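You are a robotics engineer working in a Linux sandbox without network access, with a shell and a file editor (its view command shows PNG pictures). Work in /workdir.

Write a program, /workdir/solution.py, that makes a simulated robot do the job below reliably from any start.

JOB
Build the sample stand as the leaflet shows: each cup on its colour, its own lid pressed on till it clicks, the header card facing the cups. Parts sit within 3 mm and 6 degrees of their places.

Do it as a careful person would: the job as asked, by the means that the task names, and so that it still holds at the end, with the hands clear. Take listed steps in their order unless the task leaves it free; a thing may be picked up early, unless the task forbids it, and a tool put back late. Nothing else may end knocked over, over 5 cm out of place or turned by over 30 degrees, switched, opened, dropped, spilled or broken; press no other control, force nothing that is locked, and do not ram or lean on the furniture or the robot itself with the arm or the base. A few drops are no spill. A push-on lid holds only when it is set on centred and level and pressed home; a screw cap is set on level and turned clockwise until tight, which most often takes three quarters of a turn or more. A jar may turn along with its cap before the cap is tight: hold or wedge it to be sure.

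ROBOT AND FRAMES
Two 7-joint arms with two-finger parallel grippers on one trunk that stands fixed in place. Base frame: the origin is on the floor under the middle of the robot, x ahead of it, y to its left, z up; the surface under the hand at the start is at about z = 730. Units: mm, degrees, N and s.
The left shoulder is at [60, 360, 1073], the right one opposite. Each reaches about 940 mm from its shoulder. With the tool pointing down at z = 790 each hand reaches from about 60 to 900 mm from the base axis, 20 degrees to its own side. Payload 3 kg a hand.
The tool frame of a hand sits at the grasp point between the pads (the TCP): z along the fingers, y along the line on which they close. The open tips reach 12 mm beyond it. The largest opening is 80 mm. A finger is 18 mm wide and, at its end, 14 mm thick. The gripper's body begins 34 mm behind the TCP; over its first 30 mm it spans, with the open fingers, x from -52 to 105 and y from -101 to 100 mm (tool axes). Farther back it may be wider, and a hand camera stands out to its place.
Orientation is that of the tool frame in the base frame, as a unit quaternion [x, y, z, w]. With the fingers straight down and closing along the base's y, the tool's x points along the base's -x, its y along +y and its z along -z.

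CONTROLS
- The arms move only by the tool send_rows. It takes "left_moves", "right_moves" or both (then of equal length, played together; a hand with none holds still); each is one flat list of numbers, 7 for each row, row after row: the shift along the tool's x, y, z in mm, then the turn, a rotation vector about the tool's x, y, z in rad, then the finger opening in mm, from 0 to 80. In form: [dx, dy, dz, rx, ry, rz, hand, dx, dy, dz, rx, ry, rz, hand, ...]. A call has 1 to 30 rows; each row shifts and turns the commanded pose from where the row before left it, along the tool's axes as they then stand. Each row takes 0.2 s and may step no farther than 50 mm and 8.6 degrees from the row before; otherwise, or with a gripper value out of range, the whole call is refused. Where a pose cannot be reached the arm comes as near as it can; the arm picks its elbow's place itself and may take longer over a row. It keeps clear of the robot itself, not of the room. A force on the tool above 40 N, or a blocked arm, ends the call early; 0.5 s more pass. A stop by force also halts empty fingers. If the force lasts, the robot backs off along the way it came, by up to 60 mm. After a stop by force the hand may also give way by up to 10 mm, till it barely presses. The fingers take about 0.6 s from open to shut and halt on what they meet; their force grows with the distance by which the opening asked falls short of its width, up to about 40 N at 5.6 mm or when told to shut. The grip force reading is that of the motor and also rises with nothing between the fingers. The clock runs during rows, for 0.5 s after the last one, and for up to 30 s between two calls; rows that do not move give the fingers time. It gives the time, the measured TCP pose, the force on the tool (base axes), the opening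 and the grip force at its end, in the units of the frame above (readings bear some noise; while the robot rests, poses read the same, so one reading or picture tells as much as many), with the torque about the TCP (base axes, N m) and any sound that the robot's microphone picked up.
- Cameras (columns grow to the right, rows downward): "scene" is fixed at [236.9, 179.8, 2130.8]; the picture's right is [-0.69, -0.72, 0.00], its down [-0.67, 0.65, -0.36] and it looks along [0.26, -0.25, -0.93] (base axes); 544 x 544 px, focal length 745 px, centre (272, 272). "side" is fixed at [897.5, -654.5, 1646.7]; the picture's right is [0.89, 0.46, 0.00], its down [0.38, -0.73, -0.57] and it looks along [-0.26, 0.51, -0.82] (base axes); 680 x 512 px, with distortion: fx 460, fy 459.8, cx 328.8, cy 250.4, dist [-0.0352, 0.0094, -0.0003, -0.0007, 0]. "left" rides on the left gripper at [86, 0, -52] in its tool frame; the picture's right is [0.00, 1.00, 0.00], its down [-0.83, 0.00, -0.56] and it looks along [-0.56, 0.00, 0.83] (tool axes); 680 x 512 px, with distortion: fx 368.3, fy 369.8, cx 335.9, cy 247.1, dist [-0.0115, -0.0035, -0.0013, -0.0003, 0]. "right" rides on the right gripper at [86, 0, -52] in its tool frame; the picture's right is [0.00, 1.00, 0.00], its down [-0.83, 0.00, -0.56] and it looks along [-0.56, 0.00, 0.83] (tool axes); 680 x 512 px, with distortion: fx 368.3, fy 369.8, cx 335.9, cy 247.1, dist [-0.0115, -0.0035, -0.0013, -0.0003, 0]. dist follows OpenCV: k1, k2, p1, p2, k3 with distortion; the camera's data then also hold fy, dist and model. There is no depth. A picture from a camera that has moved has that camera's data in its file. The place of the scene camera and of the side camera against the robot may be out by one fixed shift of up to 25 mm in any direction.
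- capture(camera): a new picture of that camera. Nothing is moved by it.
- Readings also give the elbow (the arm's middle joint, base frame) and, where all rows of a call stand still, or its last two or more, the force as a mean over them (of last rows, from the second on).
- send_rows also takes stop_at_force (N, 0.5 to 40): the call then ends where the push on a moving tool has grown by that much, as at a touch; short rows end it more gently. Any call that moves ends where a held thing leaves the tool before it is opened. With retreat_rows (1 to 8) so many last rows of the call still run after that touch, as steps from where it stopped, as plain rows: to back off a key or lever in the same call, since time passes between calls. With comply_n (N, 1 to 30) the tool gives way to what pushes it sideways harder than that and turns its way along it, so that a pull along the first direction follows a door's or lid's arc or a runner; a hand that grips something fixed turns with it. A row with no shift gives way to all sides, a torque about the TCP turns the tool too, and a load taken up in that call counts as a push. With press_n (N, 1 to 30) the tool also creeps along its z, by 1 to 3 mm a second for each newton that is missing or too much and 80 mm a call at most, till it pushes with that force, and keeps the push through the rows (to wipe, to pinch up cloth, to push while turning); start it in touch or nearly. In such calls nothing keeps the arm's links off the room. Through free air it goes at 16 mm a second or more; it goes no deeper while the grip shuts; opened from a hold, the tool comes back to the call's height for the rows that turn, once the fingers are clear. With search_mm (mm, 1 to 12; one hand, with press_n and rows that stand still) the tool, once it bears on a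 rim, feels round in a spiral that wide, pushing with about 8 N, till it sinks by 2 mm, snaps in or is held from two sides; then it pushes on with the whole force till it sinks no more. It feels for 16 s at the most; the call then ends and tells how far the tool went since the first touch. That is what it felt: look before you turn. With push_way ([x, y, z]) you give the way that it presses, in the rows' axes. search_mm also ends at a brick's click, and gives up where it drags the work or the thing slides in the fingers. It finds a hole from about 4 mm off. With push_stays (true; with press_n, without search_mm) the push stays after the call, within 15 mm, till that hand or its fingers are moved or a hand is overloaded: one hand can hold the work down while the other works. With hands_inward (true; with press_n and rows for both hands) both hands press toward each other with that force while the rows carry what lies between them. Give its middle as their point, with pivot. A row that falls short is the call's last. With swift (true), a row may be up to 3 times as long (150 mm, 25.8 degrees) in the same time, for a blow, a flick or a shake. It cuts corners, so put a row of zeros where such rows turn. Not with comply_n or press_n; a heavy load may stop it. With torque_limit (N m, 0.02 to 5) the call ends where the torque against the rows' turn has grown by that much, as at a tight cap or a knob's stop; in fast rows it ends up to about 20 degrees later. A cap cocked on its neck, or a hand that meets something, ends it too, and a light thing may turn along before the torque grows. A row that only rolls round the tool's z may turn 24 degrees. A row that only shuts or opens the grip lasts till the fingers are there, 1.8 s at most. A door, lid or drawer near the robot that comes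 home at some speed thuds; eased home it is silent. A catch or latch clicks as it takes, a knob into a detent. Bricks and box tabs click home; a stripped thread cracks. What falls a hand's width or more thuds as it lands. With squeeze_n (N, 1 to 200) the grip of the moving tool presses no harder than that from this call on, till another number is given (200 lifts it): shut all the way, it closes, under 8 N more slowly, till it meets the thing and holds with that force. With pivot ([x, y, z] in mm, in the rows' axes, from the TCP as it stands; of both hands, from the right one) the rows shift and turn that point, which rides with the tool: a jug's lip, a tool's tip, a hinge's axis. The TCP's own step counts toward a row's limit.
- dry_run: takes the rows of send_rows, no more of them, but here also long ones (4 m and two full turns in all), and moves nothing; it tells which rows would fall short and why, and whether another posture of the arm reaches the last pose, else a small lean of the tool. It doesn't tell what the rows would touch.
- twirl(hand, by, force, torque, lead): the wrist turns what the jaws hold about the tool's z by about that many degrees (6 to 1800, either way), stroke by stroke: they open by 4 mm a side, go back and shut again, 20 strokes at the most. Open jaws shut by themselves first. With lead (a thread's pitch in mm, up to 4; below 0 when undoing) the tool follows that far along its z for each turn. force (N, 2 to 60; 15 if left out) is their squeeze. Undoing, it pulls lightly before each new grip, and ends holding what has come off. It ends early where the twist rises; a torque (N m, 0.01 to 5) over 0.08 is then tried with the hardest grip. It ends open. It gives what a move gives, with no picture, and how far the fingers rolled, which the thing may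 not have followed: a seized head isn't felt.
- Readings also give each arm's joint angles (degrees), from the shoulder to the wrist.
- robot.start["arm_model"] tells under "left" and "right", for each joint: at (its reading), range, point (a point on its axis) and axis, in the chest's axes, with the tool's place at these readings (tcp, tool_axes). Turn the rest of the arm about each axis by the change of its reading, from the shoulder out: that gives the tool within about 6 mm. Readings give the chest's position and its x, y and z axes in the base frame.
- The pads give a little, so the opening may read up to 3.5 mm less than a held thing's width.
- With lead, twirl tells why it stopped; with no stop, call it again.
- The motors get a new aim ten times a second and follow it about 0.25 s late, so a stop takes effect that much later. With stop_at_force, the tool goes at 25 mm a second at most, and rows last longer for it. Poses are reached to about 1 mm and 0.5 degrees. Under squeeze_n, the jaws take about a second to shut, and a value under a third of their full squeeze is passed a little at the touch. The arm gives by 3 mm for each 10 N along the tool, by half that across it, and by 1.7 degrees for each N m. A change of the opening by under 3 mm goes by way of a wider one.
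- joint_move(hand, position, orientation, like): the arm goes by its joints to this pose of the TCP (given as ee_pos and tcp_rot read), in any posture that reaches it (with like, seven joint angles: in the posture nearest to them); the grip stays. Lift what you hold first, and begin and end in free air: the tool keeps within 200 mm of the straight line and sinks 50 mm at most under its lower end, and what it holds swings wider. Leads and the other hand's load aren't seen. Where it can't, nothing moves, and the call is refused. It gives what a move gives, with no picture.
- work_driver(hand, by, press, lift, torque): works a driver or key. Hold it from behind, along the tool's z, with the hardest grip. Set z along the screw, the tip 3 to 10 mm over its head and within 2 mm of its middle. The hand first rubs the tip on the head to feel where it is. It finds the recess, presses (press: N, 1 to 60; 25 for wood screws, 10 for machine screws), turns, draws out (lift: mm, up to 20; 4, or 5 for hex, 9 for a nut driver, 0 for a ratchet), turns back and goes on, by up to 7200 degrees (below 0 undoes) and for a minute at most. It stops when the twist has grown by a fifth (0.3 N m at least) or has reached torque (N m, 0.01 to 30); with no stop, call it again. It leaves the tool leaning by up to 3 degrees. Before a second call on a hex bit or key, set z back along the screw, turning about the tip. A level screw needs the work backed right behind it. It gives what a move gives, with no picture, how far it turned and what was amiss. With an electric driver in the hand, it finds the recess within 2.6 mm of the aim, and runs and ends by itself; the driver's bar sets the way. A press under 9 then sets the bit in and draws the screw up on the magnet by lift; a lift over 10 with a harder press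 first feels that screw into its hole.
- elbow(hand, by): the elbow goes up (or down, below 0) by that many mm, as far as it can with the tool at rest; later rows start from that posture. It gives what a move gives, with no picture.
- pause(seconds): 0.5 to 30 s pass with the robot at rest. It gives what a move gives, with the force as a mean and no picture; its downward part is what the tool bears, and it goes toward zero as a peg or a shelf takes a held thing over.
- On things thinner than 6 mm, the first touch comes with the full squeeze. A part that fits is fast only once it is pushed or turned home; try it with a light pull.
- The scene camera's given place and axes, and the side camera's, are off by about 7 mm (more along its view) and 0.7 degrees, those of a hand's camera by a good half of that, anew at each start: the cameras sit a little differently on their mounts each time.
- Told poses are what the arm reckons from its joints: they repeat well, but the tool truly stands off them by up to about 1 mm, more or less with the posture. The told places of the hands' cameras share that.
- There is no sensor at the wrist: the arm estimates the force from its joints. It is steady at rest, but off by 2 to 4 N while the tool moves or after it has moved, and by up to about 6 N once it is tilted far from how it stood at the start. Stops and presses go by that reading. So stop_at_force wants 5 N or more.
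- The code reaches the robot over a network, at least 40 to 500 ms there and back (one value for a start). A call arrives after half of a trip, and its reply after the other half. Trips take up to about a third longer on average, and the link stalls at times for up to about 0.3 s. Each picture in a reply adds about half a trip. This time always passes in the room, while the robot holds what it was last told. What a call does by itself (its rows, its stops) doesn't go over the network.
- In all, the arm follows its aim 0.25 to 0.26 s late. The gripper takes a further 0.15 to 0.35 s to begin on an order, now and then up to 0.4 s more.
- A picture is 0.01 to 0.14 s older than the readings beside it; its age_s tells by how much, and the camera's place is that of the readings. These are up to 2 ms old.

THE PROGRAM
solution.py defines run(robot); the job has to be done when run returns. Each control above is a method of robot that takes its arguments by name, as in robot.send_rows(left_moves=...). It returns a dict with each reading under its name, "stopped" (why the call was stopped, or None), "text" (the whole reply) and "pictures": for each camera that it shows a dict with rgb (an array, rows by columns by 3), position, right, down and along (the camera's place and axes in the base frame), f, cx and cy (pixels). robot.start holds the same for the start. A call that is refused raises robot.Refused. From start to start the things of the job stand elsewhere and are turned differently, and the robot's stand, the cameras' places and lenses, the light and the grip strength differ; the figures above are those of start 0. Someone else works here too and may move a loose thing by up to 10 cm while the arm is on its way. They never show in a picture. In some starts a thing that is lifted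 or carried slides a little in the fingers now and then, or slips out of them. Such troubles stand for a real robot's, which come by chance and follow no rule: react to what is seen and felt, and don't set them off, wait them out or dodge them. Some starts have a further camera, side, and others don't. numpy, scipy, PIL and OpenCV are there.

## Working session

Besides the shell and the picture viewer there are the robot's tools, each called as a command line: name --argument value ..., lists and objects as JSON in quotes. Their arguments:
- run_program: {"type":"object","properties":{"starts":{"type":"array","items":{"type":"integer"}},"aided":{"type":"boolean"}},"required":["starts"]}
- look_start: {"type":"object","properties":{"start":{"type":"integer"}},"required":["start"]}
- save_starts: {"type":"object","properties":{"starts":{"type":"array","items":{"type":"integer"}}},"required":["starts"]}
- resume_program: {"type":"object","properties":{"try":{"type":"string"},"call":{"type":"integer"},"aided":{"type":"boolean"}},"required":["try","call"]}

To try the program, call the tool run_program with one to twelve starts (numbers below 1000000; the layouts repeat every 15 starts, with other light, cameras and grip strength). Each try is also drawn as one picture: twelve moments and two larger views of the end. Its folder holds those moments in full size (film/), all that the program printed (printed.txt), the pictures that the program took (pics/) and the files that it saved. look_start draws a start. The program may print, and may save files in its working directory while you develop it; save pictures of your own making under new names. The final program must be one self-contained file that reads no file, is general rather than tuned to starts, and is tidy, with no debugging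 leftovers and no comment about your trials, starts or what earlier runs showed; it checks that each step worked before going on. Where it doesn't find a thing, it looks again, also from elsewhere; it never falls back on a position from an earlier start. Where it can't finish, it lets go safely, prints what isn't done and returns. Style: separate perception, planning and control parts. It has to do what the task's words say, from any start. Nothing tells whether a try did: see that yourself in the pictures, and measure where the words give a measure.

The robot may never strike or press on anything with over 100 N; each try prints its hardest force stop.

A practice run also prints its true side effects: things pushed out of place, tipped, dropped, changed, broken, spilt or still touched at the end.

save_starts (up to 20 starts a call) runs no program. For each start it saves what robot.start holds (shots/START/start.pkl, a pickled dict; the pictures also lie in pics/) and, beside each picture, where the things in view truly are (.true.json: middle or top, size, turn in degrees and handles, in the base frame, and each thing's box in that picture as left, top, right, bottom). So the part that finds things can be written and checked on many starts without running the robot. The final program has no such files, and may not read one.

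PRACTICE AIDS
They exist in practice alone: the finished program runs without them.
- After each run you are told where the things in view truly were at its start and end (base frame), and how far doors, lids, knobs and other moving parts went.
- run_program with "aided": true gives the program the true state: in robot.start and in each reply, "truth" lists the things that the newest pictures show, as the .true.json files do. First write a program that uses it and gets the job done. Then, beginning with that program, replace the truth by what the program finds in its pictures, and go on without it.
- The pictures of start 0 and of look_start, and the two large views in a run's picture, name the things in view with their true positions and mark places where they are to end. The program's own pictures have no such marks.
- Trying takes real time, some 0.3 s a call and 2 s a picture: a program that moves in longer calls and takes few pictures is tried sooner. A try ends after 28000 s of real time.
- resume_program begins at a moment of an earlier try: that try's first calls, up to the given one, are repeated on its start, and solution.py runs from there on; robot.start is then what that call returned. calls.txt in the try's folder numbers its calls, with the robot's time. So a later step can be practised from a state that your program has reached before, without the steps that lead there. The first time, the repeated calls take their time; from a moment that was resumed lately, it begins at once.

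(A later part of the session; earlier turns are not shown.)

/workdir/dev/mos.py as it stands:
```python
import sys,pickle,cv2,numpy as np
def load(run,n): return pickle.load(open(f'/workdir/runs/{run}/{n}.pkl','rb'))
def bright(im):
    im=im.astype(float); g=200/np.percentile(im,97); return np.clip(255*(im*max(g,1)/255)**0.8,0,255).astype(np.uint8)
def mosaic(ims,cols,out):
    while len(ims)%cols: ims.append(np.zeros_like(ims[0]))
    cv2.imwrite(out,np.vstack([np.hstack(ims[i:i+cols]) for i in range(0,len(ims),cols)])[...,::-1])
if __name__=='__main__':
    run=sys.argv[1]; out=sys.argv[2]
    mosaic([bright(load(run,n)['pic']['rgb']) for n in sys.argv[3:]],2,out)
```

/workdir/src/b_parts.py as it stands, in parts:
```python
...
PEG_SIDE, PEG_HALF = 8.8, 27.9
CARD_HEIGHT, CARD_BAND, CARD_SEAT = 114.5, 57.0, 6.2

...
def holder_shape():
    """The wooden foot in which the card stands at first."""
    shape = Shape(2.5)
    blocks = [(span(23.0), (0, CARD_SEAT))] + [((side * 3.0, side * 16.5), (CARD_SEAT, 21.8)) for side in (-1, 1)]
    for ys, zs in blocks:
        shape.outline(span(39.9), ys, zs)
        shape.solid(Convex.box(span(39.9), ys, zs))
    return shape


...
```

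run_program --starts '[0,1,2,3,4,6,7,10,11,14]'

```text
start 0: the program ran to its end; ended at 67 s after 31 calls; force stops 0; side effects: none; picture: runs/006_start0/film.png
truly, at the start (base frame, mm): sample stand base middle [596.0, -132.0, 741.0], turned -89.0 degrees; holed shelf middle [711.0, -126.0, 734.0], turned -90.0 degrees; wooden upright middle [776.0, 225.0, 758.0], turned -89.0 degrees; dark cross peg middle [715.0, -371.0, 734.0], turned 46.0 degrees; wooden upright middle [775.0, -176.0, 758.0], turned 3.0 degrees; dark cross peg middle [820.0, -378.0, 734.0], turned 66.0 degrees; header card middle [932.0, -378.0, 793.0], turned -103.0 degrees; yellow sample cup middle [669.0, 212.0, 751.0], turned 154.0 degrees; green sample cup middle [393.0, -62.0, 753.0], turned 42.0 degrees; red sample cup middle [411.0, 181.0, 755.0], turned 42.0 degrees; blue sample cup middle [506.0, 122.0, 758.0], turned 125.0 degrees; black sample cup middle [651.0, 117.0, 762.0], turned -179.0 degrees; yellow cup lid middle [433.0, -273.0, 737.0], turned 142.0 degrees; green cup lid middle [637.0, -462.0, 737.0], turned -15.0 degrees; red cup lid middle [483.0, -136.0, 737.0], turned -143.0 degrees; blue cup lid middle [720.0, -505.0, 737.0], turned -113.0 degrees
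truly, at the end (base frame, mm): sample stand base middle [596.0, -132.0, 741.0], turned -89.0 degrees; holed shelf middle [711.0, -126.0, 734.0], turned -90.0 degrees; wooden upright middle [776.0, 225.0, 758.0], turned -89.0 degrees; dark cross peg middle [715.0, -371.0, 734.0], turned 46.0 degrees; wooden upright middle [775.0, -176.0, 758.0], turned 3.0 degrees; dark cross peg middle [820.0, -378.0, 734.0], turned 66.0 degrees; header card middle [932.0, -378.0, 793.0], turned -103.0 degrees; yellow sample cup middle [669.0, 212.0, 751.0], turned 154.0 degrees; green sample cup middle [393.0, -62.0, 753.0], turned 42.0 degrees; red sample cup middle [411.0, 181.0, 755.0], turned 42.0 degrees; blue sample cup middle [506.0, 122.0, 758.0], turned 125.0 degrees; black sample cup middle [651.0, 117.0, 762.0], turned -179.0 degrees; yellow cup lid middle [433.0, -273.0, 737.0], turned 142.0 degrees; green cup lid middle [637.0, -462.0, 737.0], turned -15.0 degrees; red cup lid middle [483.0, -136.0, 737.0], turned -143.0 degrees; blue cup lid middle [720.0, -505.0, 737.0], turned -113.0 degrees
real 54

start 1: the program ran to its end; ended at 51 s after 31 calls; force stops 0; side effects: none; picture: runs/006_start1/film.png
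truly, at the start (base frame, mm): sample stand base middle [589.0, 65.0, 741.0], turned -90.0 degrees; holed shelf middle [686.0, 112.0, 734.0], turned -91.0 degrees; wooden upright middle [752.0, 366.0, 758.0], turned 84.0 degrees; dark cross peg middle [509.0, 130.0, 734.0], turned -22.0 degrees; wooden upright middle [761.0, 246.0, 758.0], turned -129.0 degrees; dark cross peg middle [699.0, -128.0, 734.0], turned -42.0 degrees; header card middle [777.0, -165.0, 793.0], turned -65.0 degrees; yellow sample cup middle [609.0, 385.0, 751.0], turned 52.0 degrees; green sample cup middle [469.0, 312.0, 753.0], turned -171.0 degrees; red sample cup middle [853.0, 389.0, 755.0], turned -37.0 degrees; blue sample cup middle [633.0, 499.0, 758.0], turned -6.0 degrees; black sample cup middle [354.0, 184.0, 762.0], turned -29.0 degrees; yellow cup lid middle [457.0, 40.0, 737.0], turned 128.0 degrees; green cup lid middle [885.0, -328.0, 737.0], turned 149.0 degrees; red cup lid middle [481.0, -199.0, 737.0], turned -158.0 degrees; blue cup lid middle [502.0, -338.0, 737.0], turned 143.0 degrees
truly, at the end (base frame, mm): sample stand base middle [589.0, 65.0, 741.0], turned -90.0 degrees; holed shelf middle [686.0, 112.0, 734.0], turned -91.0 degrees; wooden upright middle [752.0, 366.0, 758.0], turned 84.0 degrees; dark cross peg middle [509.0, 130.0, 734.0], turned -22.0 degrees; wooden upright middle [761.0, 246.0, 758.0], turned -129.0 degrees; dark cross peg middle [699.0, -128.0, 734.0], turned -42.0 degrees; header card middle [777.0, -165.0, 793.0], turned -65.0 degrees; yellow sample cup middle [609.0, 385.0, 751.0], turned 52.0 degrees; green sample cup middle [469.0, 312.0, 753.0], turned -171.0 degrees; red sample cup middle [853.0, 389.0, 755.0], turned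 -37.0 degrees; blue sample cup middle [633.0, 499.0, 758.0], turned -6.0 degrees; black sample cup middle [354.0, 184.0, 762.0], turned -29.0 degrees; yellow cup lid middle [457.0, 40.0, 737.0], turned 128.0 degrees; green cup lid middle [885.0, -328.0, 737.0], turned 149.0 degrees; red cup lid middle [481.0, -199.0, 737.0], turned -158.0 degrees; blue cup lid middle [502.0, -338.0, 737.0], turned 143.0 degrees
real 50

start 2: the program ran to its end; ended at 45 s after 31 calls; force stops 0; side effects: none; picture: runs/006_start2/film.png
truly, at the start (base frame, mm): sample stand base middle [589.0, 65.0, 741.0], turned -90.0 degrees; holed shelf middle [697.0, 74.0, 734.0], turned -93.0 degrees; wooden upright middle [469.0, 208.0, 758.0], turned 114.0 degrees; dark cross peg middle [419.0, 80.0, 734.0], turned -69.0 degrees; wooden upright middle [756.0, 309.0, 758.0], turned 41.0 degrees; dark cross peg middle [516.0, -223.0, 734.0], turned -82.0 degrees; header card middle [816.0, -211.0, 793.0], turned -101.0 degrees; yellow sample cup middle [370.0, 185.0, 751.0], turned -3.0 degrees; green sample cup middle [679.0, 475.0, 753.0], turned -168.0 degrees; red sample cup middle [477.0, 428.0, 755.0], turned -26.0 degrees; blue sample cup middle [659.0, 347.0, 758.0], turned -58.0 degrees; black sample cup middle [853.0, 412.0, 762.0], turned 28.0 degrees; yellow cup lid middle [757.0, -310.0, 737.0], turned -84.0 degrees; green cup lid middle [602.0, -290.0, 737.0], turned -21.0 degrees; red cup lid middle [671.0, -193.0, 737.0], turned 73.0 degrees; blue cup lid middle [363.0, -53.0, 737.0], turned 76.0 degrees
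truly, at the end (base frame, mm): sample stand base middle [589.0, 65.0, 741.0], turned -90.0 degrees; holed shelf middle [697.0, 74.0, 734.0], turned -93.0 degrees; wooden upright middle [469.0, 208.0, 758.0], turned 114.0 degrees; dark cross peg middle [419.0, 80.0, 734.0], turned -69.0 degrees; wooden upright middle [756.0, 309.0, 758.0], turned 41.0 degrees; dark cross peg middle [516.0, -223.0, 734.0], turned -82.0 degrees; header card middle [816.0, -211.0, 793.0], turned -101.0 degrees; yellow sample cup middle [370.0, 185.0, 751.0], turned -3.0 degrees; green sample cup middle [679.0, 475.0, 753.0], turned -168.0 degrees; red sample cup middle [477.0, 428.0, 755.0], turned -26.0 degrees; blue sample cup middle [659.0, 347.0, 758.0], turned -58.0 degrees; black sample cup middle [853.0, 412.0, 762.0], turned 28.0 degrees; yellow cup lid middle [757.0, -310.0, 737.0], turned -84.0 degrees; green cup lid middle [602.0, -290.0, 737.0], turned -21.0 degrees; red cup lid middle [671.0, -193.0, 737.0], turned 73.0 degrees; blue cup lid middle [363.0, -53.0, 737.0], turned 76.0 degrees
real 46

start 3: the program ran to its end; ended at 48 s after 31 calls; force stops 0; side effects: none; picture: runs/006_start3/film.png
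truly, at the start (base frame, mm): sample stand base middle [452.0, -13.0, 741.0], turned 38.0 degrees; holed shelf middle [712.0, -85.0, 734.0], turned -90.0 degrees; wooden upright middle [572.0, 215.0, 758.0], turned 72.0 degrees; dark cross peg middle [650.0, -223.0, 734.0], turned -164.0 degrees; wooden upright middle [778.0, 227.0, 758.0], turned -130.0 degrees; dark cross peg middle [695.0, -331.0, 734.0], turned 6.0 degrees; header card middle [879.0, -357.0, 793.0], turned -120.0 degrees; yellow sample cup middle [866.0, 247.0, 751.0], turned 37.0 degrees; green sample cup middle [695.0, 166.0, 753.0], turned -137.0 degrees; red sample cup middle [788.0, 79.0, 755.0], turned -168.0 degrees; blue sample cup middle [661.0, 270.0, 758.0], turned 51.0 degrees; black sample cup middle [480.0, 229.0, 762.0], turned 129.0 degrees; yellow cup lid middle [454.0, -283.0, 737.0], turned 89.0 degrees; green cup lid middle [665.0, -462.0, 737.0], turned 79.0 degrees; red cup lid middle [512.0, -460.0, 737.0], turned 46.0 degrees; blue cup lid middle [767.0, -334.0, 737.0], turned -66.0 degrees
truly, at the end (base frame, mm): sample stand base middle [452.0, -13.0, 741.0], turned 38.0 degrees; holed shelf middle [712.0, -85.0, 734.0], turned -90.0 degrees; wooden upright middle [572.0, 215.0, 758.0], turned 72.0 degrees; dark cross peg middle [650.0, -223.0, 734.0], turned -164.0 degrees; wooden upright middle [778.0, 227.0, 758.0], turned -130.0 degrees; dark cross peg middle [695.0, -331.0, 734.0], turned 6.0 degrees; header card middle [879.0, -357.0, 793.0], turned -120.0 degrees; yellow sample cup middle [866.0, 247.0, 751.0], turned 37.0 degrees; green sample cup middle [695.0, 166.0, 753.0], turned -137.0 degrees; red sample cup middle [788.0, 79.0, 755.0], turned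 -168.0 degrees; blue sample cup middle [661.0, 270.0, 758.0], turned 51.0 degrees; black sample cup middle [480.0, 229.0, 762.0], turned 129.0 degrees; yellow cup lid middle [454.0, -283.0, 737.0], turned 89.0 degrees; green cup lid middle [665.0, -462.0, 737.0], turned 79.0 degrees; red cup lid middle [512.0, -460.0, 737.0], turned 46.0 degrees; blue cup lid middle [767.0, -334.0, 737.0], turned -66.0 degrees
real 49

start 4: the program ran to its end; ended at 53 s after 31 calls; force stops 0; side effects: none; picture: runs/006_start4/film.png
truly, at the start (base frame, mm): sample stand base middle [554.0, -31.0, 741.0], turned -77.0 degrees; holed shelf middle [694.0, -24.0, 734.0], turned -89.0 degrees; wooden upright middle [775.0, 190.0, 758.0], turned 165.0 degrees; dark cross peg middle [924.0, -240.0, 734.0], turned -70.0 degrees; wooden upright middle [769.0, 56.0, 758.0], turned -55.0 degrees; dark cross peg middle [915.0, -295.0, 734.0], turned 114.0 degrees; header card middle [834.0, -326.0, 793.0], turned -99.0 degrees; yellow sample cup middle [659.0, 331.0, 751.0], turned -125.0 degrees; green sample cup middle [507.0, 230.0, 753.0], turned 137.0 degrees; red sample cup middle [773.0, 330.0, 755.0], turned -23.0 degrees; blue sample cup middle [657.0, 254.0, 758.0], turned -7.0 degrees; black sample cup middle [376.0, 185.0, 762.0], turned -126.0 degrees; yellow cup lid middle [519.0, -290.0, 737.0], turned -89.0 degrees; green cup lid middle [585.0, -410.0, 737.0], turned -19.0 degrees; red cup lid middle [618.0, -302.0, 737.0], turned 36.0 degrees; blue cup lid middle [790.0, -86.0, 737.0], turned -1.0 degrees
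truly, at the end (base frame, mm): sample stand base middle [554.0, -31.0, 741.0], turned -77.0 degrees; holed shelf middle [694.0, -24.0, 734.0], turned -89.0 degrees; wooden upright middle [775.0, 190.0, 758.0], turned 165.0 degrees; dark cross peg middle [924.0, -240.0, 734.0], turned -70.0 degrees; wooden upright middle [769.0, 56.0, 758.0], turned -55.0 degrees; dark cross peg middle [915.0, -295.0, 734.0], turned 114.0 degrees; header card middle [834.0, -326.0, 793.0], turned -99.0 degrees; yellow sample cup middle [659.0, 331.0, 751.0], turned -125.0 degrees; green sample cup middle [507.0, 230.0, 753.0], turned 137.0 degrees; red sample cup middle [773.0, 330.0, 755.0], turned -23.0 degrees; blue sample cup middle [657.0, 254.0, 758.0], turned -7.0 degrees; black sample cup middle [376.0, 185.0, 762.0], turned -126.0 degrees; yellow cup lid middle [519.0, -290.0, 737.0], turned -89.0 degrees; green cup lid middle [585.0, -410.0, 737.0], turned -19.0 degrees; red cup lid middle [618.0, -302.0, 737.0], turned 36.0 degrees; blue cup lid middle [790.0, -86.0, 737.0], turned -1.0 degrees
real 51

start 6: the program ran to its end; ended at 60 s after 31 calls; force stops 0; side effects: none; picture: runs/006_start6/film.png
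truly, at the start (base frame, mm): sample stand base middle [586.0, -40.0, 741.0], turned -91.0 degrees; holed shelf middle [712.0, -35.0, 734.0], turned -90.0 degrees; wooden upright middle [703.0, 219.0, 758.0], turned -178.0 degrees; dark cross peg middle [928.0, -304.0, 734.0], turned -31.0 degrees; wooden upright middle [776.0, 47.0, 758.0], turned 177.0 degrees; dark cross peg middle [681.0, -385.0, 734.0], turned 124.0 degrees; header card middle [829.0, -329.0, 793.0], turned -81.0 degrees; yellow sample cup middle [796.0, 199.0, 751.0], turned 168.0 degrees; green sample cup middle [643.0, 223.0, 753.0], turned 88.0 degrees; red sample cup middle [664.0, 333.0, 755.0], turned -150.0 degrees; blue sample cup middle [424.0, 168.0, 758.0], turned 15.0 degrees; black sample cup middle [549.0, 277.0, 762.0], turned 77.0 degrees; yellow cup lid middle [455.0, 0.0, 737.0], turned -48.0 degrees; green cup lid middle [633.0, -306.0, 737.0], turned -91.0 degrees; red cup lid middle [789.0, -39.0, 737.0], turned -168.0 degrees; blue cup lid middle [533.0, -310.0, 737.0], turned -109.0 degrees
truly, at the end (base frame, mm): sample stand base middle [586.0, -40.0, 741.0], turned -91.0 degrees; holed shelf middle [712.0, -35.0, 734.0], turned -90.0 degrees; wooden upright middle [703.0, 219.0, 758.0], turned -178.0 degrees; dark cross peg middle [928.0, -304.0, 734.0], turned -31.0 degrees; wooden upright middle [776.0, 47.0, 758.0], turned 177.0 degrees; dark cross peg middle [681.0, -385.0, 734.0], turned 124.0 degrees; header card middle [829.0, -329.0, 793.0], turned -81.0 degrees; yellow sample cup middle [796.0, 199.0, 751.0], turned 168.0 degrees; green sample cup middle [643.0, 223.0, 753.0], turned 88.0 degrees; red sample cup middle [664.0, 333.0, 755.0], turned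 -150.0 degrees; blue sample cup middle [424.0, 168.0, 758.0], turned 15.0 degrees; black sample cup middle [549.0, 277.0, 762.0], turned 77.0 degrees; yellow cup lid middle [455.0, 0.0, 737.0], turned -48.0 degrees; green cup lid middle [633.0, -306.0, 737.0], turned -91.0 degrees; red cup lid middle [789.0, -39.0, 737.0], turned -168.0 degrees; blue cup lid middle [533.0, -310.0, 737.0], turned -109.0 degrees
real 54

start 7: the program ran to its end; ended at 47 s after 31 calls; force stops 0; side effects: none; picture: runs/006_start7/film.png
truly, at the start (base frame, mm): sample stand base middle [493.0, 10.0, 741.0], turned 94.0 degrees; holed shelf middle [712.0, 65.0, 734.0], turned -90.0 degrees; wooden upright middle [785.0, 123.0, 758.0], turned -97.0 degrees; dark cross peg middle [912.0, -151.0, 734.0], turned 39.0 degrees; wooden upright middle [681.0, 302.0, 758.0], turned 116.0 degrees; dark cross peg middle [659.0, -83.0, 734.0], turned -2.0 degrees; header card middle [833.0, -168.0, 793.0], turned -80.0 degrees; yellow sample cup middle [789.0, 297.0, 751.0], turned -36.0 degrees; green sample cup middle [474.0, 335.0, 753.0], turned 88.0 degrees; red sample cup middle [777.0, 394.0, 755.0], turned 33.0 degrees; blue sample cup middle [394.0, 431.0, 758.0], turned -97.0 degrees; black sample cup middle [628.0, 380.0, 762.0], turned 109.0 degrees; yellow cup lid middle [432.0, -366.0, 737.0], turned -44.0 degrees; green cup lid middle [372.0, -133.0, 737.0], turned 19.0 degrees; red cup lid middle [720.0, -194.0, 737.0], turned -85.0 degrees; blue cup lid middle [607.0, 139.0, 737.0], turned -66.0 degrees
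truly, at the end (base frame, mm): sample stand base middle [493.0, 10.0, 741.0], turned 94.0 degrees; holed shelf middle [712.0, 65.0, 734.0], turned -90.0 degrees; wooden upright middle [785.0, 123.0, 758.0], turned -97.0 degrees; dark cross peg middle [912.0, -151.0, 734.0], turned 39.0 degrees; wooden upright middle [681.0, 302.0, 758.0], turned 116.0 degrees; dark cross peg middle [659.0, -83.0, 734.0], turned -2.0 degrees; header card middle [833.0, -168.0, 793.0], turned -80.0 degrees; yellow sample cup middle [789.0, 297.0, 751.0], turned -36.0 degrees; green sample cup middle [474.0, 335.0, 753.0], turned 88.0 degrees; red sample cup middle [777.0, 394.0, 755.0], turned 33.0 degrees; blue sample cup middle [394.0, 431.0, 758.0], turned -97.0 degrees; black sample cup middle [628.0, 380.0, 762.0], turned 109.0 degrees; yellow cup lid middle [432.0, -366.0, 737.0], turned -44.0 degrees; green cup lid middle [372.0, -133.0, 737.0], turned 19.0 degrees; red cup lid middle [720.0, -194.0, 737.0], turned -85.0 degrees; blue cup lid middle [607.0, 139.0, 737.0], turned -66.0 degrees
real 48

start 10: the program ran to its end; ended at 47 s after 31 calls; force stops 0; side effects: none; picture: runs/006_start10/film.png
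truly, at the start (base frame, mm): sample stand base middle [503.0, 31.0, 741.0], turned 99.0 degrees; holed shelf middle [661.0, 22.0, 734.0], turned -90.0 degrees; wooden upright middle [671.0, 348.0, 758.0], turned -161.0 degrees; dark cross peg middle [765.0, 143.0, 734.0], turned -83.0 degrees; wooden upright middle [770.0, -107.0, 758.0], turned 2.0 degrees; dark cross peg middle [571.0, -206.0, 734.0], turned -105.0 degrees; header card middle [868.0, -230.0, 793.0], turned -88.0 degrees; yellow sample cup middle [709.0, 428.0, 751.0], turned 56.0 degrees; green sample cup middle [593.0, 421.0, 753.0], turned -105.0 degrees; red sample cup middle [763.0, 296.0, 755.0], turned -167.0 degrees; blue sample cup middle [845.0, 445.0, 758.0], turned -100.0 degrees; black sample cup middle [596.0, 305.0, 762.0], turned -6.0 degrees; yellow cup lid middle [399.0, -222.0, 737.0], turned -90.0 degrees; green cup lid middle [586.0, -305.0, 737.0], turned 70.0 degrees; red cup lid middle [757.0, -280.0, 737.0], turned 106.0 degrees; blue cup lid middle [770.0, -197.0, 737.0], turned 89.0 degrees
truly, at the end (base frame, mm): sample stand base middle [503.0, 31.0, 741.0], turned 99.0 degrees; holed shelf middle [661.0, 22.0, 734.0], turned -90.0 degrees; wooden upright middle [671.0, 348.0, 758.0], turned -161.0 degrees; dark cross peg middle [765.0, 143.0, 734.0], turned -83.0 degrees; wooden upright middle [770.0, -107.0, 758.0], turned 2.0 degrees; dark cross peg middle [571.0, -206.0, 734.0], turned -105.0 degrees; header card middle [868.0, -230.0, 793.0], turned -88.0 degrees; yellow sample cup middle [709.0, 428.0, 751.0], turned 56.0 degrees; green sample cup middle [593.0, 421.0, 753.0], turned -105.0 degrees; red sample cup middle [763.0, 296.0, 755.0], turned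 -167.0 degrees; blue sample cup middle [845.0, 445.0, 758.0], turned -100.0 degrees; black sample cup middle [596.0, 305.0, 762.0], turned -6.0 degrees; yellow cup lid middle [399.0, -222.0, 737.0], turned -90.0 degrees; green cup lid middle [586.0, -305.0, 737.0], turned 70.0 degrees; red cup lid middle [757.0, -280.0, 737.0], turned 106.0 degrees; blue cup lid middle [770.0, -197.0, 737.0], turned 89.0 degrees
real 51

start 11: the program ran to its end; ended at 59 s after 31 calls; force stops 0; side effects: none; picture: runs/006_start11/film.png
truly, at the start (base frame, mm): sample stand base middle [462.0, 64.0, 741.0], turned 48.0 degrees; holed shelf middle [704.0, -11.0, 734.0], turned -96.0 degrees; wooden upright middle [723.0, 281.0, 758.0], turned -8.0 degrees; dark cross peg middle [772.0, 244.0, 734.0], turned 15.0 degrees; wooden upright middle [789.0, 114.0, 758.0], turned -178.0 degrees; dark cross peg middle [887.0, -270.0, 734.0], turned 133.0 degrees; header card middle [820.0, -321.0, 793.0], turned -90.0 degrees; yellow sample cup middle [505.0, 291.0, 751.0], turned 22.0 degrees; green sample cup middle [403.0, 308.0, 753.0], turned 68.0 degrees; red sample cup middle [811.0, 331.0, 755.0], turned 83.0 degrees; blue sample cup middle [701.0, 380.0, 758.0], turned -89.0 degrees; black sample cup middle [594.0, 300.0, 762.0], turned 47.0 degrees; yellow cup lid middle [655.0, -307.0, 737.0], turned 100.0 degrees; green cup lid middle [568.0, -241.0, 737.0], turned 37.0 degrees; red cup lid middle [685.0, -378.0, 737.0], turned 85.0 degrees; blue cup lid middle [385.0, -270.0, 737.0], turned 149.0 degrees
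truly, at the end (base frame, mm): sample stand base middle [462.0, 64.0, 741.0], turned 48.0 degrees; holed shelf middle [704.0, -11.0, 734.0], turned -96.0 degrees; wooden upright middle [723.0, 281.0, 758.0], turned -8.0 degrees; dark cross peg middle [772.0, 244.0, 734.0], turned 15.0 degrees; wooden upright middle [789.0, 114.0, 758.0], turned -178.0 degrees; dark cross peg middle [887.0, -270.0, 734.0], turned 133.0 degrees; header card middle [820.0, -321.0, 793.0], turned -90.0 degrees; yellow sample cup middle [505.0, 291.0, 751.0], turned 22.0 degrees; green sample cup middle [403.0, 308.0, 753.0], turned 68.0 degrees; red sample cup middle [811.0, 331.0, 755.0], turned 83.0 degrees; blue sample cup middle [701.0, 380.0, 758.0], turned -89.0 degrees; black sample cup middle [594.0, 300.0, 762.0], turned 47.0 degrees; yellow cup lid middle [655.0, -307.0, 737.0], turned 100.0 degrees; green cup lid middle [568.0, -241.0, 737.0], turned 37.0 degrees; red cup lid middle [685.0, -378.0, 737.0], turned 85.0 degrees; blue cup lid middle [385.0, -270.0, 737.0], turned 149.0 degrees
real 53

start 14: the program ran to its end; ended at 49 s after 31 calls; force stops 0; side effects: none; picture: runs/006_start14/film.png
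truly, at the start (base frame, mm): sample stand base middle [607.0, -19.0, 741.0], turned -88.0 degrees; holed shelf middle [709.0, -30.0, 734.0], turned -89.0 degrees; wooden upright middle [812.0, -149.0, 758.0], turned -78.0 degrees; dark cross peg middle [665.0, 225.0, 734.0], turned 8.0 degrees; wooden upright middle [724.0, 228.0, 758.0], turned -21.0 degrees; dark cross peg middle [637.0, -323.0, 734.0], turned 65.0 degrees; header card middle [941.0, -252.0, 793.0], turned -120.0 degrees; yellow sample cup middle [577.0, 259.0, 751.0], turned 78.0 degrees; green sample cup middle [467.0, 293.0, 753.0], turned 177.0 degrees; red sample cup middle [689.0, 400.0, 755.0], turned 147.0 degrees; blue sample cup middle [512.0, 365.0, 758.0], turned 173.0 degrees; black sample cup middle [422.0, 186.0, 762.0], turned 26.0 degrees; yellow cup lid middle [406.0, -100.0, 737.0], turned 159.0 degrees; green cup lid middle [776.0, -289.0, 737.0], turned -14.0 degrees; red cup lid middle [466.0, 26.0, 737.0], turned 59.0 degrees; blue cup lid middle [843.0, -417.0, 737.0], turned 97.0 degrees
truly, at the end (base frame, mm): sample stand base middle [607.0, -19.0, 741.0], turned -88.0 degrees; holed shelf middle [709.0, -30.0, 734.0], turned -89.0 degrees; wooden upright middle [812.0, -149.0, 758.0], turned -78.0 degrees; dark cross peg middle [665.0, 225.0, 734.0], turned 8.0 degrees; wooden upright middle [724.0, 228.0, 758.0], turned -21.0 degrees; dark cross peg middle [637.0, -323.0, 734.0], turned 65.0 degrees; header card middle [941.0, -252.0, 793.0], turned -120.0 degrees; yellow sample cup middle [577.0, 259.0, 751.0], turned 78.0 degrees; green sample cup middle [467.0, 293.0, 753.0], turned 177.0 degrees; red sample cup middle [689.0, 400.0, 755.0], turned 147.0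 degrees; blue sample cup middle [512.0, 365.0, 758.0], turned 173.0 degrees; black sample cup middle [422.0, 186.0, 762.0], turned 26.0 degrees; yellow cup lid middle [406.0, -100.0, 737.0], turned 159.0 degrees; green cup lid middle [776.0, -289.0, 737.0], turned -14.0 degrees; red cup lid middle [466.0, 26.0, 737.0], turned 59.0 degrees; blue cup lid middle [843.0, -417.0, 737.0], turned 97.0 degrees
real 46
```

```bash
ls /workdir/runs
```

```text
002_start8
003_start8
004_start8
005_start8
006_start0
006_start1
006_start10
006_start11
006_start14
006_start2
006_start3
006_start4
006_start6
006_start7
```

```bash
cd /workdir/src; sed -i 's/span(23.0), (0, CARD_SEAT)/span(25.0), (0, CARD_SEAT)/; s/side \* 16.5), (CARD_SEAT, 21.8)/side * 19.0), (CARD_SEAT, 21.0)/; s/114.5, 57.0, 6.2/114.5, 57.0, 6.1/' b_parts.py; cd ../dev; python3 - <<'E'
from mos import *
ims=[]
for s,n in [(0,'right2'),(1,'left3'),(2,'right3'),(3,'left0'),(4,'right4'),(6,'left2'),(7,'right4'),(10,'left4'),(11,'right6')]:
    ims.append(cv2.resize(load(f'006_start{s}',n)['pic']['rgb'],None,fx=.8,fy=.8,interpolation=cv2.INTER_AREA))
mosaic(ims,3,'a.png')
E
```

```text
(no output)
```

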